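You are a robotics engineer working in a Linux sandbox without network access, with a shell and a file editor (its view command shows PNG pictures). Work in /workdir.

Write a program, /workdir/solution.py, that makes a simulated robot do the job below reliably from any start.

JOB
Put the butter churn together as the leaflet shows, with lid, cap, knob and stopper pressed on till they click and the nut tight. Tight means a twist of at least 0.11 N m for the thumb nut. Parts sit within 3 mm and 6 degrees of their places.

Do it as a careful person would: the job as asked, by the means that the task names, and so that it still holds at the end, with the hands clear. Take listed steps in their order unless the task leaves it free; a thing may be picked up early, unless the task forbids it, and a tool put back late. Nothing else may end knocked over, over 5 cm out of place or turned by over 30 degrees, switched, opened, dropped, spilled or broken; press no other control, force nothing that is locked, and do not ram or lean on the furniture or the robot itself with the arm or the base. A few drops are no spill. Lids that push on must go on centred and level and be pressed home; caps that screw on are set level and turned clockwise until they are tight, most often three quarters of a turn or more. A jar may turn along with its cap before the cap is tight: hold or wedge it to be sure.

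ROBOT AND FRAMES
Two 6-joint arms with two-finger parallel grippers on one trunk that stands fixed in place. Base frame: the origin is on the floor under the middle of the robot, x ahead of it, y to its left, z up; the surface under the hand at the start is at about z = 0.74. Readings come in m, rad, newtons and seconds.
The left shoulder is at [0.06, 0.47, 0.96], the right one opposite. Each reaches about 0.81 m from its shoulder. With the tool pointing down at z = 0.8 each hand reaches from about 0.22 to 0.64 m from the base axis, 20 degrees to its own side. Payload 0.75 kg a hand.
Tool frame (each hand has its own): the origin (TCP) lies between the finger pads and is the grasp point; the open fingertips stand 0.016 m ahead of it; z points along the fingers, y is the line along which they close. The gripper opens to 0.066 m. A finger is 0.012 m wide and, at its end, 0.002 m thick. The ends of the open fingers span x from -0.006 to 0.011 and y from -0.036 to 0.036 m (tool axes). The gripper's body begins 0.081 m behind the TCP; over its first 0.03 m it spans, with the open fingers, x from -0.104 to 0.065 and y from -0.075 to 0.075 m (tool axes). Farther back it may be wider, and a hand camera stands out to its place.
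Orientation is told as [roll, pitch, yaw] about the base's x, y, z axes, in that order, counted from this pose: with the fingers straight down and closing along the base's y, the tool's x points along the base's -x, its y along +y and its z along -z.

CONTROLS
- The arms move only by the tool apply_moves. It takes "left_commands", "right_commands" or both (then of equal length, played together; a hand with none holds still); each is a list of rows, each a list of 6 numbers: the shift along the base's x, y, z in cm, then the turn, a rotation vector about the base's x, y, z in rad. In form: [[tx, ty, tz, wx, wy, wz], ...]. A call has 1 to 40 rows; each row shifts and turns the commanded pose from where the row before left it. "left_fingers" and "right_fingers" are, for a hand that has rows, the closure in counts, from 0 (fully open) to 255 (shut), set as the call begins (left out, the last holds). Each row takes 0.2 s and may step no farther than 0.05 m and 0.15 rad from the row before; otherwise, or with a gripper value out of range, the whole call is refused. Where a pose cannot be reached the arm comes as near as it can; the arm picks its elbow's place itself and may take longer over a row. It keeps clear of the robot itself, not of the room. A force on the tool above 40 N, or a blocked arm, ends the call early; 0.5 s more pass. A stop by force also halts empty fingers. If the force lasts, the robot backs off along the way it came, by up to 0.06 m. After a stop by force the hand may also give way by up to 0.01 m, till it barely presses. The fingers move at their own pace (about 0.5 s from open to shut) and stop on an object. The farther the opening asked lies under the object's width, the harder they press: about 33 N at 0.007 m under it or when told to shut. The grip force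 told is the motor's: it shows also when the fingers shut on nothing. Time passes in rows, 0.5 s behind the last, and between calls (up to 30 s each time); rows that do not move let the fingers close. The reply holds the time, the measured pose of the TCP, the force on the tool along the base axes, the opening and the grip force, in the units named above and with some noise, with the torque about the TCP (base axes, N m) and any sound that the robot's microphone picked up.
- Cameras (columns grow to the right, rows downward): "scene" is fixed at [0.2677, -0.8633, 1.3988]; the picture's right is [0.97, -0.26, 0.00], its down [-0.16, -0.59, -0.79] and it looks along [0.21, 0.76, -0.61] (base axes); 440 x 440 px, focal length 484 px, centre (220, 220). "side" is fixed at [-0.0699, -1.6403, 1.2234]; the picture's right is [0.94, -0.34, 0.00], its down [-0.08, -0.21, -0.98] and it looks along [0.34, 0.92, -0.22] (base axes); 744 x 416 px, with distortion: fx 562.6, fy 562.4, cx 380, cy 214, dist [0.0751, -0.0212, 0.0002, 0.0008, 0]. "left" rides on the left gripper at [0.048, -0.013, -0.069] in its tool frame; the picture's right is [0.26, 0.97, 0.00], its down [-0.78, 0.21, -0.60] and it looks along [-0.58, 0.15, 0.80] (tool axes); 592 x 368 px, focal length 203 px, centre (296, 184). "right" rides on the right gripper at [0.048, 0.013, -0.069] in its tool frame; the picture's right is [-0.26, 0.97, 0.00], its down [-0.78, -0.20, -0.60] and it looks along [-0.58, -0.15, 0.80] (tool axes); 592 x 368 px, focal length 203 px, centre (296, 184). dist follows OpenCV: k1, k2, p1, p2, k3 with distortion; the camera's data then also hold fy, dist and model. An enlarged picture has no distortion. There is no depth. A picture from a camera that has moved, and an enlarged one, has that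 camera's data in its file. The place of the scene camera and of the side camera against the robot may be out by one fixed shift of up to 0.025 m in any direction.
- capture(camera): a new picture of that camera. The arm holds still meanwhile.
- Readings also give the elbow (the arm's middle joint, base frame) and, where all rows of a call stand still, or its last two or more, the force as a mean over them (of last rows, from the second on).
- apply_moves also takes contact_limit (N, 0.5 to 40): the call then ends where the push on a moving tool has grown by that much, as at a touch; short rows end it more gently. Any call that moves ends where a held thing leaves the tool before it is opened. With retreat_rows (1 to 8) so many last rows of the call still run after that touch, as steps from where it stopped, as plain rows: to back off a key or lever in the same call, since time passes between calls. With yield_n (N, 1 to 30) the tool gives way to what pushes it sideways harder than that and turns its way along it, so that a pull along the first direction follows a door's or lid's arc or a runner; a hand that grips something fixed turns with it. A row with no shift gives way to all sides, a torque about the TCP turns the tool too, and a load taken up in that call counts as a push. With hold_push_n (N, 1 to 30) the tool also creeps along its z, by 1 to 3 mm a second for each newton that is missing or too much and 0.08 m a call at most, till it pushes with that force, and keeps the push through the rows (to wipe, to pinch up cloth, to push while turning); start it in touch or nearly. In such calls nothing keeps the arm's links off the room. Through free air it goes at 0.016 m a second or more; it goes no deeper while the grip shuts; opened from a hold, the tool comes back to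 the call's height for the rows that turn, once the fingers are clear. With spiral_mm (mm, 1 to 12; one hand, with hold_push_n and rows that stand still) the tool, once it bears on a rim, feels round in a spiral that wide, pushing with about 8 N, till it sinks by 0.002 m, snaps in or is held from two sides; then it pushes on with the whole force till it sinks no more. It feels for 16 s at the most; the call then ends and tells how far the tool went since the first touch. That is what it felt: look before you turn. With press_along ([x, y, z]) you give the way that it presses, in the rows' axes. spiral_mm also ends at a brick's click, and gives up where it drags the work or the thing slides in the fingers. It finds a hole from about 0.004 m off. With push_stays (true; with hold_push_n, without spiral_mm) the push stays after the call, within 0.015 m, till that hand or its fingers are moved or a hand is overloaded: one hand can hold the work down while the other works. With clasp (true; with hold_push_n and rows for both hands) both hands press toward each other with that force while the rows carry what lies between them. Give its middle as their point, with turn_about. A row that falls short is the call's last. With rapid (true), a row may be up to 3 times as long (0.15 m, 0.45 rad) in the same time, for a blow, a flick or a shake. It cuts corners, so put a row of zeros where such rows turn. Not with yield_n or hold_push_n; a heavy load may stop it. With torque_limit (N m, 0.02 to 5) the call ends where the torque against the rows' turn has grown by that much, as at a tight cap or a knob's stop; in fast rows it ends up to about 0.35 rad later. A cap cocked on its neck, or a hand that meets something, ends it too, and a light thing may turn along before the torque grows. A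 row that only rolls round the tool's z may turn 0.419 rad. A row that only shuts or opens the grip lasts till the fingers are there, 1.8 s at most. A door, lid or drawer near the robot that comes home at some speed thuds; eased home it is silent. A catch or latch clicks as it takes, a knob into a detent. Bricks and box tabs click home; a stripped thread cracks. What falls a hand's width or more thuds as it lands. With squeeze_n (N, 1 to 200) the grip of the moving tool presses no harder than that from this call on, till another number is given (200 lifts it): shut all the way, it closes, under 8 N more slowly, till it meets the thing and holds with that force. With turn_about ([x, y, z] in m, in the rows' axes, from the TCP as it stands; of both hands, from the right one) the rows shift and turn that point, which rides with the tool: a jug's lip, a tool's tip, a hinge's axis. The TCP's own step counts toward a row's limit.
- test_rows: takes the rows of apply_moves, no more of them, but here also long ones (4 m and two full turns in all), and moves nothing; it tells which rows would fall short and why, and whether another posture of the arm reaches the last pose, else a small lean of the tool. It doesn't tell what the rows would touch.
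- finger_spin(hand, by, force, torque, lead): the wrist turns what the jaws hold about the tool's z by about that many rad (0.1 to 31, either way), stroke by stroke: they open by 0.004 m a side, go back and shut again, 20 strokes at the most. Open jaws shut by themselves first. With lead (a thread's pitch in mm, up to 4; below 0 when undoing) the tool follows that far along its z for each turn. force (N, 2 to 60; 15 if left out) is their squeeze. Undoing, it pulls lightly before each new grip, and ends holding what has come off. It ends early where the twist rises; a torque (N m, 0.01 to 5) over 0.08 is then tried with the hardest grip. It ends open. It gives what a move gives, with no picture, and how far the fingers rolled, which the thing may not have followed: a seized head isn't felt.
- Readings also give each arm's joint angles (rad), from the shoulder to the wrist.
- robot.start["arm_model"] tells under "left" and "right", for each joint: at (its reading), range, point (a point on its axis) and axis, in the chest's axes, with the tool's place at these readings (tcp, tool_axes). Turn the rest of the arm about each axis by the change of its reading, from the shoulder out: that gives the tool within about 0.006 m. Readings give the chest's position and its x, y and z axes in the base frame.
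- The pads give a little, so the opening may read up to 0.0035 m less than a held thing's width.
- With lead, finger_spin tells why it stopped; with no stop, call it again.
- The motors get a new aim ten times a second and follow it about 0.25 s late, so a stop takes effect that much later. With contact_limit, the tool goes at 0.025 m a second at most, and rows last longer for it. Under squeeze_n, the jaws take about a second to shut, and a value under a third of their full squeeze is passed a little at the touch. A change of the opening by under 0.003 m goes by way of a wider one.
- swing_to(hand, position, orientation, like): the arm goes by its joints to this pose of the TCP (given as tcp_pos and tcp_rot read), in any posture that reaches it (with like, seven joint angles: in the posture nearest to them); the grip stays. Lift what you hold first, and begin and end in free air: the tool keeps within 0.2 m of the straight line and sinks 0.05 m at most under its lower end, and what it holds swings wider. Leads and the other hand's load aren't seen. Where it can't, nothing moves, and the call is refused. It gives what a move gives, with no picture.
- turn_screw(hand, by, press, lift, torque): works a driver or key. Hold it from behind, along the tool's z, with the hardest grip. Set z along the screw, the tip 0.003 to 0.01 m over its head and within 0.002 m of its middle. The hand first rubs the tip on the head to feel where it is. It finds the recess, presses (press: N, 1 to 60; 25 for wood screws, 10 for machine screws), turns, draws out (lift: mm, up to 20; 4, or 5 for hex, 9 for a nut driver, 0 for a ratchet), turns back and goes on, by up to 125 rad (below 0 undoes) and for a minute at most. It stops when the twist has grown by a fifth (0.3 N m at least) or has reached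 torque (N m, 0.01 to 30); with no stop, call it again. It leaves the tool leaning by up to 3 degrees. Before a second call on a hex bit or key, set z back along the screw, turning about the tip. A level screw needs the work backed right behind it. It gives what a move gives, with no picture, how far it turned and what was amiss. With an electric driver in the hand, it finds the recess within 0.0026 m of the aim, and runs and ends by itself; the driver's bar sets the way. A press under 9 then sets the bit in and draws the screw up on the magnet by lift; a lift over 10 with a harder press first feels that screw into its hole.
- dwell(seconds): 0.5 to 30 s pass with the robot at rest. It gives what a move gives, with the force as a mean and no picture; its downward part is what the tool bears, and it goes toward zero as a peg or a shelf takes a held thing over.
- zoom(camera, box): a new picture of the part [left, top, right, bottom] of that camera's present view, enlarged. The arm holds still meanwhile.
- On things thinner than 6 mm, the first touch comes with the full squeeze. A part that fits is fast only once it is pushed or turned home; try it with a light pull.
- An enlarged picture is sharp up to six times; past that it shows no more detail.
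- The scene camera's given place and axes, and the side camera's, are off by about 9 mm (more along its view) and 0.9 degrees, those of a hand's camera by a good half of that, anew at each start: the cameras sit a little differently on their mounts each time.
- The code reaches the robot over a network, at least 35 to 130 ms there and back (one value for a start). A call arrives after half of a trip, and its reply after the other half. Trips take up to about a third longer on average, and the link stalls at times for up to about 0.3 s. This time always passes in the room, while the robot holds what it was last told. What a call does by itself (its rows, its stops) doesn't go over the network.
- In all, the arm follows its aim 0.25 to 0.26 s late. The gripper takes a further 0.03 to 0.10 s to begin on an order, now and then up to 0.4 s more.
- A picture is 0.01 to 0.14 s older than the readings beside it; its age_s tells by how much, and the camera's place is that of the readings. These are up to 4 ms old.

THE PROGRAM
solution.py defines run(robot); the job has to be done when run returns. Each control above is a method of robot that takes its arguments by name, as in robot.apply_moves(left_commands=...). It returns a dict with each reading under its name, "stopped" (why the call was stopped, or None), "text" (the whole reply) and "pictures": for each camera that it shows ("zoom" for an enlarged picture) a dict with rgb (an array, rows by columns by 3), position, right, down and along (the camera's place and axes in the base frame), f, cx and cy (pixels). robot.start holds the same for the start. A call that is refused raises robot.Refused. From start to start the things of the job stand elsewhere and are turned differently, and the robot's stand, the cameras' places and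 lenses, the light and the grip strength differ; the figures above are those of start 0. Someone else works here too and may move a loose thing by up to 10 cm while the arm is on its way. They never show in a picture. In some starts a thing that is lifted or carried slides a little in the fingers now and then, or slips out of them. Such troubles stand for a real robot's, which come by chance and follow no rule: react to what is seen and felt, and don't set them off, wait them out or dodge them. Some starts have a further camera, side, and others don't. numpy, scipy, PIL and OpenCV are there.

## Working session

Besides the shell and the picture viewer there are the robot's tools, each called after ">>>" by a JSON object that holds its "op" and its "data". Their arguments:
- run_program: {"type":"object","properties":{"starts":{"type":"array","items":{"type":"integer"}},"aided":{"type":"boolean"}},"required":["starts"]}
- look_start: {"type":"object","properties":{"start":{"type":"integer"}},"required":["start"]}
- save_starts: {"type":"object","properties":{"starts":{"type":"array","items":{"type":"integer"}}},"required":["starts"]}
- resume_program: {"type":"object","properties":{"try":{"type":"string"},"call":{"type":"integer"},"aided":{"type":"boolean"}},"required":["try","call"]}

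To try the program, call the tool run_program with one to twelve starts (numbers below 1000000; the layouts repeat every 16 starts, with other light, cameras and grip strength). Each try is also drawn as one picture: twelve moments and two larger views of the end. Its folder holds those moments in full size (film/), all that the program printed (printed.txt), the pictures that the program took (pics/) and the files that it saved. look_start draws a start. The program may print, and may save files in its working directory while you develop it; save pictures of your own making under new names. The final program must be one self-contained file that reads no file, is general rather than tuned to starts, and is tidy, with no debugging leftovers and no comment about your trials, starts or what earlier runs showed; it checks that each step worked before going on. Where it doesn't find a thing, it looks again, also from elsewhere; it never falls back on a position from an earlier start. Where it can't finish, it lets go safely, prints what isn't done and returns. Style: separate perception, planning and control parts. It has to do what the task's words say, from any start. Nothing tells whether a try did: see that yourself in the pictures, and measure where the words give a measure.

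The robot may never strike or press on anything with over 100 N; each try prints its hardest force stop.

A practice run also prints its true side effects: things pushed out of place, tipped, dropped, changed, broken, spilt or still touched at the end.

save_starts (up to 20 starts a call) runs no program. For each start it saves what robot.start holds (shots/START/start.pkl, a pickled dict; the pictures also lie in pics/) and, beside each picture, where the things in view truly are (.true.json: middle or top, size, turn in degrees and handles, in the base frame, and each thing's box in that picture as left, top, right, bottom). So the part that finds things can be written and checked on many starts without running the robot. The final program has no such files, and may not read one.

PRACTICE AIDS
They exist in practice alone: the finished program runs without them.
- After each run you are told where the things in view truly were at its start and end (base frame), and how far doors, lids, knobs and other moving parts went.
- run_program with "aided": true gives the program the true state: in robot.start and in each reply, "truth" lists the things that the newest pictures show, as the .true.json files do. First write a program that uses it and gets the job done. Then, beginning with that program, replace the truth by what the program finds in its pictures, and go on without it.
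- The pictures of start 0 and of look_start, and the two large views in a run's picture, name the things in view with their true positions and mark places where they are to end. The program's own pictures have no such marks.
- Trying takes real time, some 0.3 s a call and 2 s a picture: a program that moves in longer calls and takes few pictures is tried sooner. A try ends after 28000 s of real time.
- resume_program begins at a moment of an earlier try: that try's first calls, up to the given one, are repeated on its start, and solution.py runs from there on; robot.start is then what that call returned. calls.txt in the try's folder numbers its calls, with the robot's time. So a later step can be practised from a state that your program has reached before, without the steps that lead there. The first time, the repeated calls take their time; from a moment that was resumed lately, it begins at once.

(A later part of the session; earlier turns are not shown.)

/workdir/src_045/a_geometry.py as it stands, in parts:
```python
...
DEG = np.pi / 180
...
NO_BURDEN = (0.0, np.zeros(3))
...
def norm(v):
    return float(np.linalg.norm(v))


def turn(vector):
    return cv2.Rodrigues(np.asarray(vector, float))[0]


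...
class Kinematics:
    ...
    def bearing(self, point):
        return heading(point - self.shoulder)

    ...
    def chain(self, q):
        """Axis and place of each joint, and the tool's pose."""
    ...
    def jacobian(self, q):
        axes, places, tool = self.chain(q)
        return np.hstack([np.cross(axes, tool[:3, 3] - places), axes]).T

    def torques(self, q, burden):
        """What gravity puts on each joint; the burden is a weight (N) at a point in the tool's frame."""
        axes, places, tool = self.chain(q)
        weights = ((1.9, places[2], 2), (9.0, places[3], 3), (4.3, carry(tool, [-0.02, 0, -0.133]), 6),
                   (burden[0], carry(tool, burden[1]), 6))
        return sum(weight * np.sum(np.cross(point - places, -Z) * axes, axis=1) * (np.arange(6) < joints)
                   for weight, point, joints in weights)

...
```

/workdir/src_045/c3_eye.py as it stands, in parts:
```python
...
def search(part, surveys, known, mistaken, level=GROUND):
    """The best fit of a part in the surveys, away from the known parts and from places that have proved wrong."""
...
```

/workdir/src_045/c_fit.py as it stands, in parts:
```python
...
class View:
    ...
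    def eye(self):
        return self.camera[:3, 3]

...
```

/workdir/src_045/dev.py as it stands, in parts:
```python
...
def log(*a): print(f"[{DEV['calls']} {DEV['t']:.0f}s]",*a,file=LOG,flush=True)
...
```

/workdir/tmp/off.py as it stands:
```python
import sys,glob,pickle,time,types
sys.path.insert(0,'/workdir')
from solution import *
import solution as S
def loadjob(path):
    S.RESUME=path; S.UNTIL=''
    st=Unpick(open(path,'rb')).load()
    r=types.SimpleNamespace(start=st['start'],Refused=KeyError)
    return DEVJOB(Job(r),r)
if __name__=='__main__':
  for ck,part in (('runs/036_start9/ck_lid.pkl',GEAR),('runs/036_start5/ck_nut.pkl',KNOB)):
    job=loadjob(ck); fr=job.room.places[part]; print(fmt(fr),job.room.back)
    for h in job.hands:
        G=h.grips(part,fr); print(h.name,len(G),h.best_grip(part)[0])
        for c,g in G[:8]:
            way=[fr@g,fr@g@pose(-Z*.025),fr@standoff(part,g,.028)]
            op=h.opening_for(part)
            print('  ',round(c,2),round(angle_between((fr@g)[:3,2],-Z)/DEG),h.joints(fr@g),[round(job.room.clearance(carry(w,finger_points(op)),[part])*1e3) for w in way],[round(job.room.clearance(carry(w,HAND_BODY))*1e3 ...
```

```bash
cd /workdir; for s in 2 4 10; do echo "--- 044 $s"; sed -n '/===== paddle/,$p' runs/044_start$s/log.txt | grep "gripped\|sight jar\|lean" | tail -n +7 | cut -c1-150 | head -16; done; echo; sed -n '/===== paddle/,/===== lid/p' runs/045_start10/log.txt | grep "gripped\|sight jar\|lean" | tail -12 | cut -c1-150
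```

```text
--- 044 2
[96 154s]   lean right [ 2.09 -3.96  0.  ] [0.66 0.54 1.18 0.79 1.85 1.21]
[97 154s] sight jar 0.83 0.81 n482 [266.7   1.5 732.5] tilt 0.0 yaw 30.2 v17
[97 154s]   lean right [ 2.1  -3.94  0.  ] [0.66 0.54 1.18 0.79 1.85 1.21]
[100 161s] sight jar 0.85 0.50 n87 [266.    0.6 731.1] tilt 0.4 yaw 30.2 v19
[100 161s]   lean right [ 1.74 -3.97  0.01] [0.86 0.72 0.98 0.81 1.71 1.36]
[103 165s] sight jar 0.85 0.50 n162 [266.   -0.  732.5] tilt 0.3 yaw 30.2 v21
[103 165s]   lean right [ 1.51 -3.84  0.02] [0.85 0.78 1.1  0.8  1.59 1.23]
[105 168s] sight jar 0.82 0.50 n183 [265.9  -0.2 732.7] tilt 0.1 yaw 30.2 v22
[105 168s]   lean right [ 1.43 -3.79  0.02] [0.85 0.81 1.13 0.8  1.55 1.19]
--- 044 4
[99 159s] sight jar 0.80 0.50 n105 [277.8 -46.3 709.2] tilt 10.9 yaw 14.1 v16
[99 159s]   lean right [ 6.78 -6.46 -0.02] [0.64 0.57 1.19 0.88 1.87 1.12]
[100 159s] sight jar 0.82 0.50 n104 [265.6   9.8 725.7] tilt 0.1 yaw 14.2 v17
[100 159s]   lean right [ 6.91 -6.39 -0.03] [0.64 0.57 1.19 0.88 1.87 1.12]
[103 166s] sight jar 0.87 0.50 n85 [260.4  10.5 725.7] tilt 3.2 yaw 14.2 v19
[103 166s]   lean right [ 4.1  -4.87  0.03] [0.87 0.79 0.87 0.8  1.77 1.41]
[106 170s] sight jar 0.83 0.50 n169 [266.9  -1.8 726. ] tilt 0.1 yaw 14.2 v21
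[106 170s]   lean right [ 4.18 -4.99  0.03] [0.84 0.83 1.04 0.82 1.64 1.23]
[108 173s] sight jar 0.76 0.50 n183 [266.2  -1.6 726.5] tilt 0.2 yaw 14.2 v22
[108 173s]   lean right [ 4.02 -4.98  0.04] [0.84 0.85 1.08 0.82 1.6  1.19]
[110 175s] sight jar 0.77 0.50 n182 [266.9  -1.9 726.4] tilt 0.0 yaw 14.2 v23
[110 175s]   lean right [ 4.06 -4.98  0.04] [0.85 0.85 1.08 0.82 1.6  1.19]
--- 044 10
[98 166s] sight jar 0.86 0.73 n510 [279.9  -1.5 743.7] tilt 0.0 yaw -15.6 v16
[98 166s]   lean right [-2.34 -1.02 -0.04] [0.62 0.45 1.38 0.89 1.68 1.19]
[101 172s] sight jar 0.93 0.50 n111 [273.8  -3.4 743.8] tilt 0.3 yaw -15.6 v18
[101 172s]   lean right [-2.6  -1.1  -0.04] [0.81 0.64 1.14 0.89 1.58 1.35]
[104 176s] sight jar 0.87 0.50 n170 [276.3  -4.  744.3] tilt 0.2 yaw -15.6 v20
[104 176s]   lean right [-2.41 -1.15 -0.04] [0.81 0.68 1.27 0.9  1.46 1.21]
[106 179s] sight jar 0.85 0.50 n187 [276.6  -3.3 744.2] tilt 0.1 yaw -15.6 v21
[106 179s]   lean right [-2.32 -1.15 -0.04] [0.81 0.72 1.28 0.91 1.44 1.18]

[91 152s]   lean right [-4.26 -0.02 -0.  ] [ 0.61  0.93  0.96 -0.3   0.4  -2.66]
[93 156s]   gripped 0.0082 33.7 [-93.5   1.6  89. ] tilt 129.4 yaw -94.2 [ 0.61  0.93  0.97 -0.3   0.4  -2.67]
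[98 170s] sight jar 0.87 0.70 n518 [284.1 -11.2 740.1] tilt 2.2 yaw -16.2 v15
[98 170s]   lean right [-2.36 -1.03 -0.04] [0.62 0.45 1.38 0.88 1.68 1.19]
[99 170s] sight jar 0.86 0.62 n517 [279.4  -2.2 743.8] tilt 0.0 yaw -16.2 v16
[99 170s]   lean right [-2.37 -1.04 -0.04] [0.62 0.45 1.38 0.88 1.68 1.19]
[102 176s] sight jar 0.92 0.50 n112 [273.5  -4.5 743.7] tilt 0.2 yaw -16.2 v18
[102 176s]   lean right [-2.59 -1.11 -0.04] [0.8  0.63 1.16 0.89 1.57 1.34]
[105 180s] sight jar 0.88 0.50 n168 [276.1  -5.  744. ] tilt 0.2 yaw -16.2 v20
[105 180s]   lean right [-2.39 -1.13 -0.04] [0.81 0.68 1.28 0.91 1.46 1.2 ]
[107 183s] sight jar 0.83 0.50 n192 [276.   -4.4 744.2] tilt 0.0 yaw -16.2 v21
[107 183s]   lean right [-2.36 -1.13 -0.05] [0.81 0.72 1.29 0.91 1.43 1.17]
```

```bash
cd /workdir; cat > tmp/o10.py <<'EOF'
import sys,re; sys.path.insert(0,'/workdir/tmp')
from off import *
job=loadjob('runs/045_start7/ck_nut.pkl'); B={h.name:h.body for h in job.hands}
num=lambda s:np.array([float(x) for x in s.split()])
seqs=[]
for f in sorted(glob.glob('runs/04[045]_start*/log.txt')):
    L=open(f).read().split('\n'); D={'left':[],'right':[]}; 
    for a,b in zip(L,L[1:]):
        m=re.search(r'lean (\w+) \[(.*?)\] \[(.*?)\]',b); s=re.search(r'sight (\w+) ([\d.]+) [\d.]+ n(\d+)',a)
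        if m and s and s[1] in('jar','paddle','lid','wheel') and float(s[2])>0.6:
            q=num(m[3]); body=B[m[1]]; ax,pl,tool=body.chain(q)
            e=turn(Z*body.bearing(tool[:3,3]))@num(m[2])
            D[m[1]].append((q,e,ax,body.torques(q,NO_BURDEN),body.bearing(tool[:3,3]),s[1],f))
    seqs+=[(k,v) for k,v in D.items() if len(v)>2]
pickle.dump(seqs,open('tmp/leans.pkl','wb'))
def run(sig,walk,noise,mean=None,show=False):
    errs=[];base=[]
    for name,v in seqs:
        n=len(sig); x=np.zeros(n+2); P=np.diag(np.r_[sig,walk,walk]**2); last=None
        for q,e,ax,tq,b,part,f in v:
            R=turn(Z*b)
            H=np.c_[ax.T,(ax*tq[:,None]).T[:,1:5],R[:,:2]][:2]
            if last is not None:
                d=norm(q-last[0]); k=np.exp(-d/1.0)
                F=np.eye(n+2); F[-2:,-2:]*=k; x=F@x; P=F@P@F.T; P[-2:,-2:]+=np.eye(2)*walk**2*(1-k*k)
                if d>0.8:
                    errs.append(norm(e[:2]-H@x)); base.append(norm(e[:2]-(turn(Z*(b-last[2]))@last[1])[:2]))
                    if show and max(errs[-1],base[-1])>5: print(f,name,part,q,round(errs[-1],1),round(base[-1],1))
            S=H@P@H.T+np.eye(2)*noise**2; K=P@H.T@np.linalg.inv(S); x=x+K@(e[:2]-H@x); P=P-K@H@P
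            last=(q,e,b)
    return np.array(errs),np.array(base)
for sig in ([1,1,1,2,2,2,0,0,0,0],[1,1,1,2,2,0.01,0,0,0,0],[1,1,1,3,3,3,0,0,0,0],[1,1,1,2,2,2,.1,.1,1,1],[1,1,1,2,2,2,.1,.1,3,3]):
  for walk in (0.3,0.7,1.5):
    a,b=run(np.array(sig)+1e-6,walk,0.3)
    print(sig,walk,len(a),np.sqrt((a**2).mean()).round(2),np.quantile(a,[.5,.9,.99]),a.max().round(1),'| const',np.sqrt((b**2).mean()).round(2),np.quantile(b,[.5,.9,.99]),b.max().round(1))
run(np.array([1,1,1,2,2,2,.1,.1,1,1]),0.7,0.3,show=True)
EOF
python3 tmp/o10.py
```

```text
[1, 1, 1, 2, 2, 2, 0, 0, 0, 0] 0.3 129 0.78 [0.34 0.81 3.81] 4.1 | const 1.43 [0.51 1.93 4.4 ] 10.9
[1, 1, 1, 2, 2, 2, 0, 0, 0, 0] 0.7 129 0.84 [0.33 1.05 4.11] 4.1 | const 1.43 [0.51 1.93 4.4 ] 10.9
[1, 1, 1, 2, 2, 2, 0, 0, 0, 0] 1.5 129 0.99 [0.43 1.25 3.56] 6.3 | const 1.43 [0.51 1.93 4.4 ] 10.9
[1, 1, 1, 2, 2, 0.01, 0, 0, 0, 0] 0.3 129 1.31 [0.4  1.8  4.42] 8.1 | const 1.43 [0.51 1.93 4.4 ] 10.9
[1, 1, 1, 2, 2, 0.01, 0, 0, 0, 0] 0.7 129 1.29 [0.42 1.71 4.2 ] 8.6 | const 1.43 [0.51 1.93 4.4 ] 10.9
[1, 1, 1, 2, 2, 0.01, 0, 0, 0, 0] 1.5 129 1.26 [0.49 1.87 3.55] 8.8 | const 1.43 [0.51 1.93 4.4 ] 10.9
[1, 1, 1, 3, 3, 3, 0, 0, 0, 0] 0.3 129 0.74 [0.31 0.81 3.47] 3.8 | const 1.43 [0.51 1.93 4.4 ] 10.9
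[1, 1, 1, 3, 3, 3, 0, 0, 0, 0] 0.7 129 0.8 [0.33 0.88 3.89] 4.1 | const 1.43 [0.51 1.93 4.4 ] 10.9
[1, 1, 1, 3, 3, 3, 0, 0, 0, 0] 1.5 129 0.89 [0.37 1.07 3.94] 5.0 | const 1.43 [0.51 1.93 4.4 ] 10.9
[1, 1, 1, 2, 2, 2, 0.1, 0.1, 1, 1] 0.3 129 0.78 [0.34 0.81 3.81] 4.1 | const 1.43 [0.51 1.93 4.4 ] 10.9
[1, 1, 1, 2, 2, 2, 0.1, 0.1, 1, 1] 0.7 129 0.84 [0.33 1.02 4.11] 4.1 | const 1.43 [0.51 1.93 4.4 ] 10.9
[1, 1, 1, 2, 2, 2, 0.1, 0.1, 1, 1] 1.5 129 0.99 [0.43 1.26 3.57] 6.3 | const 1.43 [0.51 1.93 4.4 ] 10.9
[1, 1, 1, 2, 2, 2, 0.1, 0.1, 3, 3] 0.3 129 0.79 [0.34 0.83 3.84] 4.1 | const 1.43 [0.51 1.93 4.4 ] 10.9
[1, 1, 1, 2, 2, 2, 0.1, 0.1, 3, 3] 0.7 129 0.84 [0.33 1.06 4.11] 4.2 | const 1.43 [0.51 1.93 4.4 ] 10.9
[1, 1, 1, 2, 2, 2, 0.1, 0.1, 3, 3] 1.5 129 1.0 [0.42 1.27 3.56] 6.3 | const 1.43 [0.51 1.93 4.4 ] 10.9
runs/044_start4/log.txt right jar [0.64 0.57 1.19 0.88 1.87 1.12] 4.1 10.9
```

```bash
cd /workdir; cat > tmp/o11.py <<'EOF'
import sys,re; sys.path.insert(0,'/workdir/tmp')
from off import *
job=loadjob('runs/045_start7/ck_nut.pkl'); B={h.name:h.body for h in job.hands}
num=lambda s:np.array([float(x) for x in s.split()])
rows=[]
for f in sorted(glob.glob('runs/045_start*/log.txt')):
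    L=open(f).read().split('\n'); D={'left':[],'right':[]}; tj=None
    for l in L:
        m=re.search(r'truth jar \[(.*?)\]',l)
        if m and tj is None and abs(num(m[1].replace(',',''))[0]-.275)<.02: tj=num(m[1].replace(',',''))
    stage=''
    for a,b in zip(L,L[1:]):
        if '=====' in a: stage=a.split()[-1]
        m=re.search(r'lean (\w+) \[(.*?)\] \[(.*?)\]',b); s=re.search(r'sight (\w+) ([\d.]+) [\d.]+ n(\d+) \[(.*?)\] tilt ([\d.]+)',a)
        if m and s and s[1] in('jar','paddle','lid','wheel') and float(s[2])>0.6:
            q=num(m[3]); body=B[m[1]]; ax,pl,tool=body.chain(q)
            e=turn(Z*body.bearing(tool[:3,3]))@num(m[2]); p=num(s[4]); pe=None
            if tj is not None and float(s[5])<0.5 and norm(p[:2]-tj[:2]*1e3)<30 and stage!='jar' and s[1] in('jar','lid'):
                pe=np.r_[tj[:2]*1e3,740 if s[1]=='jar' else 862]-p
            D[m[1]].append((q,e,body.jacobian(q),pe))
    for k,v in D.items():
        if sum(x[3] is not None for x in v)<2: continue
        sig=np.array([1,1,1,3,3,3.]); 
        def fit(usep):
            A=[np.diag(1/sig)];y=[np.zeros(6)]
            for q,e,J,pe in v:
                A.append(J[3:5]/.3); y.append(e[:2]/.3)
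                if usep and pe is not None: A.append(J[:3]*DEG*1e3/2); y.append(pe/2)
            return np.linalg.lstsq(np.vstack(A),np.concatenate(y),rcond=None)[0]
        d0,d1=fit(0),fit(1)
        P=np.array([x[3] for x in v if x[3] is not None]); Js=np.array([x[2][:3] for x in v if x[3] is not None])*DEG*1e3
        r=lambda x:np.sqrt((x**2).mean()).round(1)
        print(f[5:17],k,'d0',d0,'d1',d1,'pos rms',r(P),r(P-Js@d0),r(P-Js@d1),'rot',r(np.array([x[1][:2]-x[2][3:5]@d0 for x in v])),r(np.array([x[1][:2]-x[2][3:5]@d1 for x in v])))
EOF
python3 tmp/o11.py
```

```text
045_start0/l left d0 [ 0.    0.32  0.32 -1.32  1.14 -2.12] d1 [ 1.2  -0.34  0.13 -1.3   1.97 -2.7 ] pos rms 6.5 7.9 1.6 rot 0.1 0.1
045_start0/l right d0 [ 0.    0.16  0.16 -3.04  0.18  1.34] d1 [ 0.87  0.94 -1.1  -3.05  0.64  1.81] pos rms 3.0 5.2 1.5 rot 0.1 0.1
045_start1/l left d0 [ 0.    0.21  0.21 -3.54  0.    0.56] d1 [ 1.48 -0.64  0.95 -3.56  0.12  0.49] pos rms 4.8 8.4 1.2 rot 0.2 0.2
045_start1/l right d0 [ 0.   -0.04 -0.04 -0.1   0.36 -5.54] d1 [-0.31  0.45 -0.73 -0.11  0.53 -5.5 ] pos rms 4.0 4.2 3.6 rot 0.3 0.3
045_start10/ left d0 [ 0.   -0.46 -0.46 -0.2  -0.63 -0.58] d1 [-0.47 -0.5   0.29 -0.24 -1.32 -0.17] pos rms 3.7 3.6 1.1 rot 0.2 0.2
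045_start10/ right d0 [ 0.   -0.06 -0.06 -2.58  0.26 -2.36] d1 [ 0.76  0.37 -0.97 -2.61  0.73 -2.18] pos rms 3.0 4.3 1.7 rot 0.2 0.2
045_start12/ left d0 [ 0.    0.49  0.49  0.03  0.49 -1.17] d1 [ 0.47 -0.1   0.3   0.05  1.26 -1.69] pos rms 4.2 4.8 1.5 rot 0.2 0.2
045_start12/ right d0 [ 0.    0.09  0.09 -4.29  0.75  1.21] d1 [ 1.42  0.99 -0.95 -4.3   0.79  2.3 ] pos rms 3.5 8.3 1.6 rot 0.1 0.1
045_start13/ left d0 [ 0.    0.56  0.56  0.87 -3.56  0.71] d1 [-0.94 -0.61  1.33  0.86 -3.16  0.46] pos rms 4.9 7.0 1.6 rot 0.2 0.2
045_start13/ right d0 [ 0.    0.37  0.37  1.59  0.97 -0.55] d1 [-1.16  1.08 -1.59  1.61  2.19 -1.02] pos rms 3.9 7.2 2.4 rot 0.2 0.2
045_start14/ left d0 [ 0.   -0.02 -0.02 -0.23 -0.69 -0.48] d1 [-0.24 -0.24 -0.84 -0.23  0.33 -0.52] pos rms 4.2 3.9 0.3 rot 0.1 0.1
045_start15/ left d0 [ 0.   -0.2  -0.2   1.    0.1   1.04] d1 [-0.49  0.08  0.04  0.97 -0.4   1.35] pos rms 1.8 3.6 1.1 rot 0.2 0.2
045_start15/ right d0 [ 0.    0.    0.   -2.65  0.4  -2.72] d1 [ 0.82  1.63 -2.39 -2.66  1.07 -1.32] pos rms 5.1 7.0 3.2 rot 0.2 0.2
045_start3/l left d0 [ 0.   -0.39 -0.39 -0.67  1.3   0.61] d1 [ 0.42 -0.02 -0.58 -0.67  1.12  0.71] pos rms 2.8 3.1 1.3 rot 0.1 0.1
045_start3/l right d0 [ 0.   -0.09 -0.09  1.75 -1.   -2.48] d1 [-0.01 -0.63  1.27  1.76 -1.79 -2.08] pos rms 3.8 2.3 1.3 rot 0.2 0.2
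045_start4/l left d0 [ 0.    0.06  0.06 -3.1   0.55  0.08] d1 [ 1.42 -0.9   0.37 -3.08  1.24 -0.31] pos rms 5.0 8.3 0.2 rot 0.0 0.0
045_start5/l left d0 [ 0.    0.1   0.1  -3.27  1.79 -1.51] d1 [ 1.72 -0.11 -0.49 -3.18  2.59 -1.94] pos rms 6.7 9.8 1.8 rot 0.1 0.2
045_start5/l right d0 [ 0.   -0.01 -0.01  0.84 -0.2   2.23] d1 [-0.22 -0.14 -0.33  0.84  0.24  2.1 ] pos rms 2.4 2.6 1.5 rot 0.1 0.1
045_start6/l left d0 [ 0.    0.48  0.48  3.77 -0.89  2.28] d1 [-1.57  0.58 -1.28  3.79  0.74  2.22] pos rms 2.4 9.7 1.0 rot 0.2 0.3
045_start6/l right d0 [ 0.    0.16  0.16  1.05  0.32 -0.71] d1 [-0.65 -0.11  0.11  1.05  0.65 -0.72] pos rms 2.1 3.9 0.2 rot 0.2 0.2
045_start7/l left d0 [ 0.   -0.09 -0.09 -3.85  2.16 -3.67] d1 [ 1.76 -0.41 -0.22 -3.84  2.6  -3.92] pos rms 8.0 9.7 1.9 rot 0.1 0.1
045_start7/l right d0 [ 0.   -0.11 -0.11  0.23 -1.19 -1.5 ] d1 [ 0.36 -0.26  0.4   0.23 -1.56 -1.49] pos rms 4.3 3.3 2.6 rot 0.2 0.2
```

```bash
cd /workdir; python3 - <<'EOF'
import glob,re
n=0
for f in sorted(glob.glob('runs/0[34]*_start*/log.txt')):
    L=open(f).read().split('\n'); part=None; n+=1; stage=''; tg=0; ng=0
    for i,l in enumerate(L):
        m=re.search(r'sight (\w+)',l)
        if m: last=m[1]
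        if 'gripped' in l: part=last; tg=l.split(']')[0]; ng+=1
        if ('SETBACK' in l and ('left the tool' in l or 'not in the hand' in l or 'slid' in l or 'made out' in l)):
            t=[x for x in L[i+1:i+11] if f'truth {part} ' in x]
            print(f[5:17],part,'grip#',ng,tg,l[:70],'|',t[0].split('truth')[1] if t else '')
print(n)
EOF
```

```text
037_start7/l nut grip# 8 [364 505s [457 688s] SETBACK stopped in row 22 (right hand): the held thing left |  nut [0.252, 0.036, 0.918] 48.0 tilt 0 [0.912, 0.924]
040_start9/l jar grip# 2 [109 166s [117 188s] SETBACK the jar is not in the hand  |  jar [0.466, 0.127, 0.805] -38.0 tilt 0 [0.74, 0.87]
045_start1/l jar grip# 1 [72 109s [74 117s] SETBACK stopped in row 7 (right hand): the held thing left t |  jar [0.528, -0.145, 0.805] -59.0 tilt 0 [0.74, 0.87]
045_start14/ paddle grip# 2 [93 161s [96 162s] SETBACK the paddle cannot be made out in the hand  |  paddle [0.436, 0.139, 0.82] 140.0 tilt 1 [0.746, 0.895]
045_start14/ paddle grip# 2 [93 161s [104 175s] SETBACK the paddle cannot be made out in the hand  |  paddle [0.27, -0.001, 0.946] 115.0 tilt 1 [0.87, 1.021]
045_start14/ paddle grip# 2 [93 161s [111 181s] SETBACK the paddle cannot be made out in the hand  |  paddle [0.273, -0.003, 0.944] 115.0 tilt 1 [0.869, 1.019]
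045_start14/ paddle grip# 2 [93 161s [118 187s] SETBACK the paddle cannot be made out in the hand  |  paddle [0.273, -0.003, 0.945] 115.0 tilt 1 [0.87, 1.02]
045_start14/ paddle grip# 2 [93 161s [125 193s] SETBACK the paddle cannot be made out in the hand  |  paddle [0.272, -0.003, 0.943] 115.0 tilt 1 [0.868, 1.018]
045_start14/ paddle grip# 2 [93 161s [132 198s] SETBACK the paddle cannot be made out in the hand  |  paddle [0.272, -0.003, 0.943] 115.0 tilt 1 [0.868, 1.019]
045_start14/ paddle grip# 2 [93 161s [139 204s] SETBACK the paddle cannot be made out in the hand  |  paddle [0.272, -0.003, 0.944] 115.0 tilt 1 [0.868, 1.019]
045_start6/l nut grip# 9 [366 537s [369 543s] SETBACK stopped in row 9 (right hand): the held thing left  |  nut [0.463, -0.081, 0.753] 43.0 tilt 90 [0.735, 0.771]
85
```

```bash
cd /workdir; for s in 0 1 3 5 7 10 12 13 15; do echo "--- $s"; sed -n '/===== nut/,/===== knob/p' runs/045_start$s/log.txt | grep "gripped\|  load\|REL\|tighten\|SETBACK\|INSPECT nut" | cut -c1-135; done
```

```text
--- 0
[302 417s]   gripped 0.0255 32.7 [ 4.  -0.  21.5] tilt 160.0 yaw -142.1 [ 0.42  0.98  1.01  0.16  0.82 -0.29]
[304 419s]   load 0.78 0.82 [ 3.4 -0.1 20.7] tilt 160.0 yaw -142.2 0.0255 v103
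[307 429s]   load 0.73 1.00 [ 3.4 -0.1 20.7] tilt 160.1 yaw -142.1 0.0255 v104
[327 459s]   gripped 0.0261 33.2 [ 1.5  0.6 19.9] tilt 179.7 yaw 61.7 [0.71 0.39 2.2  0.07 0.55 0.09]
[329 461s]   load 0.69 0.81 [ 1.1 -0.1 19.3] tilt 179.6 yaw 61.6 0.0261 v109
[334 468s]   load 0.72 0.87 [ 1.1 -0.  19.2] tilt 179.6 yaw 61.6 0.0261 v113
[337 473s]   load 0.61 0.84 [ 1.1 -0.  19.2] tilt 179.7 yaw 61.6 0.0261 v115
[340 477s]   load 0.69 0.76 [ 1.2  0.  19.4] tilt 179.2 yaw 61.6 0.0261 v116
[341 477s]   REL nut [-0.2  0.3  7.7] tilt 0.7 yaw 0.4
[345 494s]   load 0.73 0.93 [ 1.   0.  19.1] tilt 179.0 yaw 61.6 0.026 v118
[346 494s]   REL started [-0.2   0.36  7.17]
[450 776s]   tighten [0.13 0.17 0.18 0.17 0.24 0.22 0.26 0.22 0.24 0.3 ] 0.0253
[459 790s]   INSPECT nut 0.70 0.92 n186 [-0.3  2.   0.1] tilt 0.7 yaw -0.0 v145
--- 1
[363 579s]   gripped 0.0251 22.0 [ 0.7 -1.1 20.5] tilt 178.8 yaw -87.4 [ 0.65  0.66  1.71 -0.4   1.04 -0.72]
[365 581s]   load 0.66 0.98 [ 1.1  0.  18.4] tilt 177.7 yaw -87.4 0.0251 v121
[370 588s]   load 0.67 0.69 [ 1.1  0.1 19.1] tilt 178.8 yaw -87.4 0.025 v125
[373 593s]   load 0.67 0.76 [ 1.2  0.2 19.1] tilt 178.6 yaw -87.4 0.025 v127
[376 598s]   load 0.69 0.80 [ 1.1  0.1 19.1] tilt 179.1 yaw -87.3 0.025 v128
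[377 598s]   REL nut [-0.7 -0.7  7.8] tilt 0.6 yaw -0.1
[382 621s]   load 0.69 0.87 [ 0.8  0.1 18.4] tilt 178.6 yaw -87.6 0.025 v130
[383 621s]   REL started [-0.78  0.6   7.86]
[464 873s]   tighten [0.18 0.3  0.24 0.32] 0.0254
[473 888s]   INSPECT nut 0.74 1.00 n186 [-0.5  3.3  1.1] tilt 1.1 yaw 0.0 v151
[478 890s]   INSPECT nut 0.74 1.00 n186 [-0.8 -1.1  0.3] tilt 0.6 yaw 0.0 v155
--- 3
[355 535s]   gripped 0.0251 32.6 [ 4.2 -1.1 20.9] tilt 164.8 yaw -136.7 [ 0.56  0.96  1.03  0.03  0.93 -0.2 ]
[357 537s]   load 0.82 0.63 [ 2.8 -0.1 19.2] tilt 165.2 yaw -136.8 0.0251 v114
[359 542s]   load 0.81 1.00 [ 2.8 -0.1 19.2] tilt 165.2 yaw -137.0 0.0249 v115
[379 568s]   gripped 0.0246 32.7 [ 0.1 -0.5 18.6] tilt 179.8 yaw -138.9 [ 0.75  0.4   2.18 -0.03  0.57  0.05]
[381 570s]   load 0.74 1.00 [ 0.7 -0.2 17.7] tilt 179.2 yaw -139.0 0.0246 v120
[386 577s]   load 0.72 0.90 [ 0.7 -0.1 17.8] tilt 179.1 yaw -139.0 0.0246 v124
[391 584s]   load 0.71 0.88 [ 0.6 -0.2 17.9] tilt 179.4 yaw -139.0 0.0246 v127
[393 587s]   load 0.71 0.88 [ 0.6 -0.2 17.9] tilt 178.8 yaw -139.0 0.0246 v128
[394 587s]   REL nut [-0.3 -0.4  6.9] tilt 0.5 yaw 0.2
[398 602s]   load 0.73 0.87 [ 0.7 -0.  17.1] tilt 179.7 yaw -139.1 0.0246 v130
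[399 602s]   REL started [-0.12 -0.61  6.93]
[495 878s]   tighten [0.18 0.2  0.2  0.22 0.21 0.18 0.24 0.29] 0.0251
[504 893s]   INSPECT nut 0.72 1.00 n188 [-0.3  0.2  0.2] tilt 0.8 yaw -0.0 v154
--- 5
[305 451s]   gripped 0.0246 33.4 [ 0.1 -0.5 21.2] tilt 179.0 yaw 177.5 [-0.04  1.12  0.68 -0.    1.36  0.01]
[307 453s]   load 0.79 0.72 [-0.2 -0.2 19.1] tilt 179.0 yaw 177.4 0.0246 v101
[312 463s]   load 0.75 0.84 [-0.3 -0.2 19.1] tilt 179.0 yaw 177.4 0.0246 v105
[317 470s]   load 0.72 0.86 [-0.2 -0.1 19.1] tilt 179.1 yaw 177.4 0.0246 v108
[320 474s]   load 0.77 0.87 [-0.2 -0.1 19.1] tilt 179.4 yaw 177.4 0.0246 v109
[321 474s]   REL nut [-0.3  0.2  7.7] tilt 0.6 yaw 0.1
[325 488s]   load 0.77 1.00 [ 0.   0.  18.8] tilt 178.8 yaw 177.3 0.0246 v111
[326 488s]   REL started [-0.26 -1.02  6.87]
[424 771s]   tighten [0.13 0.21 0.18 0.23 0.27 0.27] 0.0251
[433 786s]   INSPECT nut 0.70 1.00 n188 [-0.3 -0.5 -0.3] tilt 0.1 yaw 0.0 v137
--- 7
[354 517s]   gripped 0.026 33.4 [ 1.4  0.9 20.8] tilt 179.6 yaw -160.9 [0.33 0.79 1.35 0.   1.04 0.  ]
[356 519s]   load 0.75 0.65 [-0.8 -0.1 18.2] tilt 179.4 yaw -160.9 0.026 v113
[361 527s]   load 0.78 0.76 [-2.2 -0.2 18. ] tilt 179.3 yaw -160.9 0.0248 v117
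[364 532s]   load 0.79 0.78 [-2.3 -0.1 18.2] tilt 179.3 yaw -160.9 0.0248 v119
[366 534s]   load 0.80 0.87 [-2.2 -0.2 18.1] tilt 179.6 yaw -160.9 0.0248 v120
[367 534s]   REL nut [-0.6  0.3  6.7] tilt 0.6 yaw 0.4
[372 553s]   load 0.72 0.92 [-2.6 -0.1 18.2] tilt 178.8 yaw -160.9 0.0248 v122
[373 553s]   REL started [0.56 0.35 5.87]
[473 833s]   tighten [0.15 0.23 0.2  0.2  0.26 0.24] 0.0249
[482 847s]   INSPECT nut 0.73 1.00 n187 [ 0.4 -0.1 -0.5] tilt 0.7 yaw 0.0 v149
--- 10
[345 536s]   gripped 0.0258 33.2 [-0.2  1.3 18.3] tilt 179.2 yaw 135.7 [0.43 1.06 0.81 0.07 1.28 1.18]
[347 538s]   load 0.67 0.98 [-0.4 -0.2 16.9] tilt 178.3 yaw 135.8 0.0258 v113
[353 554s]   load 0.72 0.81 [-0.5 -0.3 17. ] tilt 178.3 yaw 135.8 0.0258 v117
[356 559s]   load 0.67 0.89 [-0.5 -0.3 17.1] tilt 178.0 yaw 135.8 0.0258 v119
[359 564s]   load 0.73 0.79 [-0.3 -0.2 16.9] tilt 178.7 yaw 135.8 0.0258 v120
[360 564s]   REL nut [-0.5  0.4  7.9] tilt 0.8 yaw -0.3
[365 582s]   load 0.73 0.73 [-0.6 -0.1 16.3] tilt 178.2 yaw 135.8 0.0257 v122
[366 582s]   REL started [-0.12 -0.73  6.04]
[447 838s]   tighten [0.22 0.26 0.25 0.27] 0.0246
[456 853s]   INSPECT nut 0.77 0.85 n188 [ 0.  -0.6  0.2] tilt 0.3 yaw -0.0 v143
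--- 12
[338 523s]   gripped 0.0251 28.2 [ 5.2  0.4 22.2] tilt 160.1 yaw -175.9 [ 0.06  0.96  1.04  0.07  0.79 -0.04]
[340 525s]   load 0.83 0.74 [ 2.6 -0.2 19.8] tilt 160.6 yaw -175.9 0.025 v109
[342 534s]   load 0.73 0.93 [ 2.6 -0.2 19.8] tilt 160.6 yaw -175.9 0.025 v110
[359 561s]   gripped 0.0249 28.0 [ 1.6  0.3 21.1] tilt 179.3 yaw -28.3 [0.69 0.38 2.19 0.1  0.56 0.05]
[361 563s]   load 0.75 0.98 [ 0.8 -0.1 20.7] tilt 179.5 yaw -28.3 0.0249 v114
[366 569s]   load 0.77 0.86 [ 0.8 -0.2 20.8] tilt 179.5 yaw -28.3 0.0249 v118
[371 577s]   load 0.75 0.84 [ 0.8 -0.2 20.9] tilt 179.5 yaw -28.3 0.0249 v121
[374 581s]   load 0.77 0.82 [ 0.7 -0.  20.9] tilt 179.6 yaw -28.3 0.0249 v122
[375 581s]   REL nut [0.1 0.5 8.3] tilt 0.7 yaw 0.1
[380 586s]   load 0.75 0.84 [ 0.7 -0.  20.9] tilt 179.5 yaw -28.3 0.0249 v126
[383 590s]   load 0.76 0.83 [ 0.7  0.  20.9] tilt 178.9 yaw -28.3 0.0249 v127
[384 590s]   REL nut [0.1 0.4 8.2] tilt 0.6 yaw -0.7
[389 609s]   load 0.78 0.85 [ 0.6 -0.  20.5] tilt 179.5 yaw -28.3 0.0249 v129
[390 609s]   REL started [-0.44  0.01  7.5 ]
[493 897s]   tighten [0.16 0.17 0.21 0.19 0.19 0.27 0.24] 0.0247
[502 911s]   INSPECT nut 0.74 0.96 n188 [-0.6  0.2  0.4] tilt 0.7 yaw 0.0 v157
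--- 13
[338 492s]   gripped 0.0248 33.0 [ 1.  -0.5 19. ] tilt 179.7 yaw -174.7 [ 0.11  0.83  1.27 -0.04  1.02  0.04]
[340 494s]   load 0.77 0.83 [ 0.7 -0.1 18.8] tilt 179.7 yaw -174.7 0.0248 v109
[345 503s]   load 0.76 0.89 [ 0.6 -0.1 18.9] tilt 179.5 yaw -174.7 0.0248 v113
[348 508s]   load 0.75 0.89 [ 0.7 -0.1 18.8] tilt 179.6 yaw -174.7 0.0248 v115
[351 512s]   load 0.77 0.88 [ 0.7 -0.  18.8] tilt 179.2 yaw -174.7 0.0248 v116
[352 512s]   REL nut [-1.  -0.4  8.4] tilt 0.4 yaw -0.2
[359 519s]   load 0.75 0.94 [ 0.6  0.  19. ] tilt 178.7 yaw -174.7 0.0248 v121
[362 523s]   load 0.76 0.94 [ 0.6  0.  18.9] tilt 178.7 yaw -174.8 0.0248 v122
[363 523s]   REL nut [-0.5 -0.3  8.4] tilt 0.7 yaw -0.6
[368 527s]   load 0.76 0.94 [ 0.5  0.  19. ] tilt 178.7 yaw -174.8 0.0248 v126
[371 531s]   load 0.75 0.86 [ 0.6 -0.  18.9] tilt 179.0 yaw -174.8 0.0248 v127
[372 531s]   REL nut [ 0.2 -0.   8.5] tilt 0.7 yaw -0.4
[373 533s] SETBACK the nut does not go on 
[381 541s]   load 0.75 0.90 [ 0.5  0.  19.1] tilt 178.9 yaw -174.8 0.0248 v132
[386 548s]   load 0.77 0.84 [ 0.6 -0.  19. ] tilt 179.1 yaw -174.8 0.0248 v135
[389 552s]   load 0.76 0.80 [ 0.8  0.  18.9] tilt 178.9 yaw -174.8 0.0248 v136
[390 552s]   REL nut [-0.  -0.2  8.7] tilt 0.7 yaw 1.2
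[397 558s]   load 0.75 0.85 [ 0.6 -0.  19. ] tilt 179.1 yaw -174.8 0.0248 v141
[400 562s]   load 0.76 0.81 [ 0.7 -0.1 19. ] tilt 178.7 yaw -174.8 0.0245 v142
[401 562s]   REL nut [-0.3 -0.2  8.1] tilt 0.5 yaw 0.7
[406 582s]   load 0.72 0.89 [ 0.5 -0.2 18.5] tilt 179.4 yaw -174.9 0.0245 v144
[407 582s]   REL started [-0.18 -0.96  7.46]
[495 860s]   tighten [0.15 0.21 0.24 0.2  0.28 0.24] 0.0247
[504 874s]   INSPECT nut 0.72 0.95 n187 [-0.3  5.4 -0.5] tilt 0.3 yaw -0.0 v165
[509 877s]   INSPECT nut 0.72 0.97 n188 [-0.5  0.2  0.4] tilt 0.9 yaw 0.0 v169
--- 15
[355 518s]   gripped 0.026 33.0 [ 1.1 -0.7 20.8] tilt 179.2 yaw -178.3 [0.2  0.64 1.65 0.03 0.86 0.15]
[357 520s]   load 0.74 0.88 [-0.1 -0.  19.6] tilt 179.2 yaw -178.4 0.026 v122
[362 528s]   load 0.77 0.75 [-0.3 -0.  19.7] tilt 179.3 yaw -178.4 0.026 v126
[371 539s]   load 0.77 0.84 [-0.3 -0.  19.7] tilt 179.3 yaw -178.4 0.0259 v131
[374 543s]   load 0.78 0.86 [-0.1  0.1 19.4] tilt 178.8 yaw -178.4 0.0259 v132
[375 543s]   REL nut [-1.1  0.3  8. ] tilt 0.2 yaw 0.5
[380 561s]   load 0.70 0.88 [-0.  -0.1 19.2] tilt 179.4 yaw -178.6 0.0259 v134
[381 561s]   REL started [-0.38 -0.83  7.28]
[456 798s]   tighten [0.19 0.26 0.24 0.33] 0.0248
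[465 812s]   INSPECT nut 0.71 0.96 n188 [-0.3  3.3 -0.3] tilt 0.8 yaw 0.0 v152
[470 815s]   INSPECT nut 0.71 1.00 n188 [-0.2 -0.3  0.3] tilt 0.8 yaw -0.0 v156
```

```bash
cd /workdir; cat tmp/exp_d.py; cat src/b_shapes.py | sed -n 1,125p; grep -n "lean" src/*.py | grep -v "^src/base0" | grep "camera\|self.lean " 
```

```text
def from_truth(job):
    for h in sorted(job.hands,key=lambda h:-abs(h.pose[1,3])): h.park()
    for h in job.hands: h.calibrate()
    for p in PARTS:
        t=DEV['truth'].get(p.name)
        if t:
            R=turn(Z*t['yaw']*DEG)@turn(Y*t['tilt']*DEG); job.room.update(p,pose(np.array(t['centre'])-R@(p.middle+(X*.0153 if p is WHEEL else 0)),R))
def run(robot):
    robot=Spy(robot); job=Job(robot); from_truth(job)
    Hand.lift=lambda s,r:None
    for k in range(3):
        try: hand=job.fetch(JAR); break
        except Missing: job.room.lose(JAR,job.room.places[JAR][:3,3])
    arm=hand.arm; B=hand.body
    np.set_printoptions(precision=3)
    def say(t):
        r=arm.reply; F=np.array(r[hand.name+'_contact_force']); out=turn(Z*arm.q[0])@X
        ax,pl,_=B.chain(arm.q); tau=np.array([np.cross(pl[3]-pl[k],F)@ax[k] for k in(1,2)])
        log(t.ljust(8),'c-q',(B.solve(arm.command)-arm.q)[[1,2,4]],'q',arm.q[[1,2,4]],'sl',round(B.slack(arm.tool)*1e3),'Fr %.0f Fz %.0f'%(F@out,F[2]),'tau',tau.round(1),'jar',hand.load[:3,3])
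    S={'q':arm.q.copy()}
    def go(t,d1,d2,n):
        dq=np.array([0,d1,d2,0,-d1-d2,0]); a=S['q']
        try: arm.follow([a+dq*k/n for k in range(1,n+1)]); S['q']=a+dq; say(t)
        except Setback: S['q']=arm.q.copy(); say(t+' STOP')
    arm.burden=(6.5,carry(hand.held,JAR.middle)); say('gripped')
    go('elbow',-.002,-.03,4)
    for k in range(4): go('up',-.04,-.012,4)
    go('dn',.02,0,3)
    go('in',.01,.25,10)
    go('both',-.08,.12,12)
    go('both',-.08,.12,12)
# =============================================================================
# Models of the things
# =============================================================================

MATERIALS = ["red", "blue", "green", "wood", "brass", "black", "ivory", "steel"]


class Shape:
    """Creases, round walls and solid cores of a rigid thing. Built in mm, kept in metres.

    A crease sample is a row of: point, tangent, the normals of its two faces,
    whether it is convex, and how far it lies inside its own core.
    A spot is a row of: point, normal and the number of its material.
    """

    def __init__(self):
        self.creases = np.zeros((0, 14))
        self.spots = np.zeros((0, 7))
        self.walls, self.cylinders, self.blocks = [], [], []

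    def crease(self, points, tangents, first, second, convex=True, inset=0.0):
        columns = np.broadcast_arrays(np.asarray(points, float) * MM, tangents, first, second)
        flags = np.tile([convex, inset * MM], (len(columns[0]), 1))
        self.creases = np.vstack([self.creases, np.hstack([*columns, flags])])

    def spot(self, points, normals, material):
        points, normals = np.broadcast_arrays(np.asarray(points, float) * MM, normals)
        number = np.full((len(points), 1), MATERIALS.index(material))
        self.spots = np.vstack([self.spots, np.hstack([points, normals, number])])

    def lathe(self, profile, material=None, at=(0, 0), faint=(), solid=True):
        """A turned form. The (radius, height) profile runs out, up and in again round the material."""
        profile, centre = np.array(profile, float), np.r_[at, 0.0]
        steps = np.diff(profile, axis=0)
        normals = unit(steps[:, ::-1] * [1, -1])
        for k, (radius, height) in enumerate(profile):
            a, b = max(k - 1, 0), min(k, len(steps) - 1)
            if radius == 0 or k in faint:
                continue
            ring = circle(round(8 * np.sqrt(round(radius))) * 2)
            convex = steps[a, 0] * steps[b, 1] - steps[a, 1] * steps[b, 0] >= 0
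            sunk = normals[a, 0] < -0.1 and normals[b, 1] < 0.99
            self.crease(centre + ring * radius + Z * height, np.cross(Z, ring),
                        ring * normals[a, 0] + Z * normals[a, 1], ring * normals[b, 0] + Z * normals[b, 1],
                        convex, 4.0 * sunk)
        for (r0, z0), (r1, z1), normal in zip(profile, profile[1:], normals):
            if z1 > z0:
                self.walls.append(np.array([*at, r0, z0, r1, z1]) * MM)
                if solid:
                    self.cylinders.append(np.array([*at, min(r0, r1) - 0.25, z0, z1]) * MM)
            length = np.hypot(r1 - r0, z1 - z0)
            if material and length > 2.5 and z1 >= z0:
                for share in (0.5,) if length < 9 else (0.25, 0.75):
                    ring = circle(10)
                    self.spot(centre + ring * (r0 + share * (r1 - r0)) + Z * (z0 + share * (z1 - z0)),
                              ring * normal[0] + Z * normal[1], material)
        return self

    def prism(self, outline, low, high, material=None, hidden=(), step=2.0, hole=False):
        """A convex outline (anticlockwise) drawn up from low to high; hidden sides join other material."""
        corners = np.c_[np.array(outline, float), np.zeros(len(outline))]
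        sides = np.roll(corners, -1, axis=0) - corners
        normals = np.cross(unit(sides), Z)
        for k, (corner, side, normal) in enumerate(zip(corners, sides, normals)):
            if k in hidden:
                continue
            along = corner + spread(norm(side), step)[:, None] * side
            self.crease(along + Z * high, unit(side), -normal if hole else normal, Z)
            if hole:
                continue
            self.crease(along + Z * low, unit(side), normal, -Z)
            if (k - 1) % len(corners) not in hidden and normal @ normals[k - 1] < 0.8:
                heights = low + spread(high - low, 1.5 * step) * (high - low)
                self.crease(corner + heights[:, None] * Z, Z, normal, normals[k - 1])
            if material and norm(side) > 8:
                grid = [corner + u * side + Z * (low + v * (high - low)) for u in (0.2, 0.5, 0.8) for v in (0.3, 0.7)]
                self.spot(grid, normal, material)
        if not hole:
            if material:
                self.spot((corners + corners.mean(axis=0)) / 2 + Z * high, Z, material)
            offsets = np.r_[np.sum(normals * corners, axis=1), high, -low] - 0.12
            self.blocks.append(np.c_[np.vstack([normals, Z, -Z]), offsets * MM])
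        return self

    def taper(self, near, far, material=None, step=1.5):
        """A block between two rings of corners; of the far ring's own edges none is drawn."""
        near, far = np.array(near, float), np.array(far, float)
        middle = np.mean([near, far], axis=(0, 1))

        def outward(a, b, c):
            normal = unit(np.cross(b - a, c - a))
            return normal * np.sign(normal @ (a - middle))

        following = np.roll(near, -1, axis=0)
        faces = [outward(*corners) for corners in zip(near, following, far)]
        end = outward(*near[:3])
        for k, face in enumerate(faces):
            for goal, neighbour in ((following[k], end), (far[k], faces[k - 1])):
                edge = goal - near[k]
                self.crease(near[k] + spread(norm(edge), step)[:, None] * edge, unit(edge), face, neighbour)
        if material:
            self.spot((near + following + far + np.roll(far, -1, axis=0)) / 4, np.array(faces), material)
        return self.solid(np.vstack([near, far]))

    def solid(self, corners):
        planes = np.unique(ConvexHull(corners).equations.round(5), axis=0)
        self.blocks.append(np.c_[planes[:, :3], (-planes[:, 3] - 0.12) * MM])
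        return self

    def teeth(self, count, phase, flank, low, high):
        """Gear teeth; the flank is a list of (radius, half width) from root to tip."""
        outline = np.array([(r, -w) for r, w in flank] + [(r, w) for r, w in flank[::-1]])
        for k in range(count):
            rotation = turn(Z * (phase + 2 * np.pi * k / count))[:2, :2]
            self.prism(outline @ rotation.T, low, high, hidden=(len(outline) - 1,), step=3.0)
        return self

    def joined(self, others):
        """A copy of the shape with round ones added, each given with its place."""
        whole = copy.deepcopy(self)
        for shape, (x, y, z) in others:
            whole.creases = np.vstack([whole.creases, shape.creases + np.r_[x, y, z, np.zeros(11)]])
            whole.spots = np.vstack([whole.spots, shape.spots + np.r_[x, y, z, np.zeros(4)]])
            whole.walls += [wall + (x, y, 0, z, 0, z) for wall in shape.walls]
            whole.cylinders += [core + (x, y, 0, z, z) for core in shape.cylinders]
src/c3_eye.py:110:    """The camera on one hand. It measures its own place from the fingers, and the hand's true lean from
src/c3_eye.py:118:        self.lean = np.zeros(3)
src/c3_eye.py:183:        self.lean = turn(-Z * self.arm.body.bearing(pivot)) @ turn_vector(correction @ self.twist(pivot))
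src/dev.py:55:        'H':[dict(arm={a:b for a,b in h.arm.__dict__.items() if a not in('robot','body')},mount=h.camera.mount,lean=h.camera.lean,part=h.part,held=h.held,grip=None) for h in job.hands]}
src/dev.py:62:            h.arm.__dict__.update(d['arm']); h.camera.mount=d['mount']; h.camera.lean=d['lean']; h.part=d['part']; h.held=d['held']
src/f_hand.py:180:            log('  lean', self.name, self.camera.lean / DEG, self.arm.q)  #dev
```

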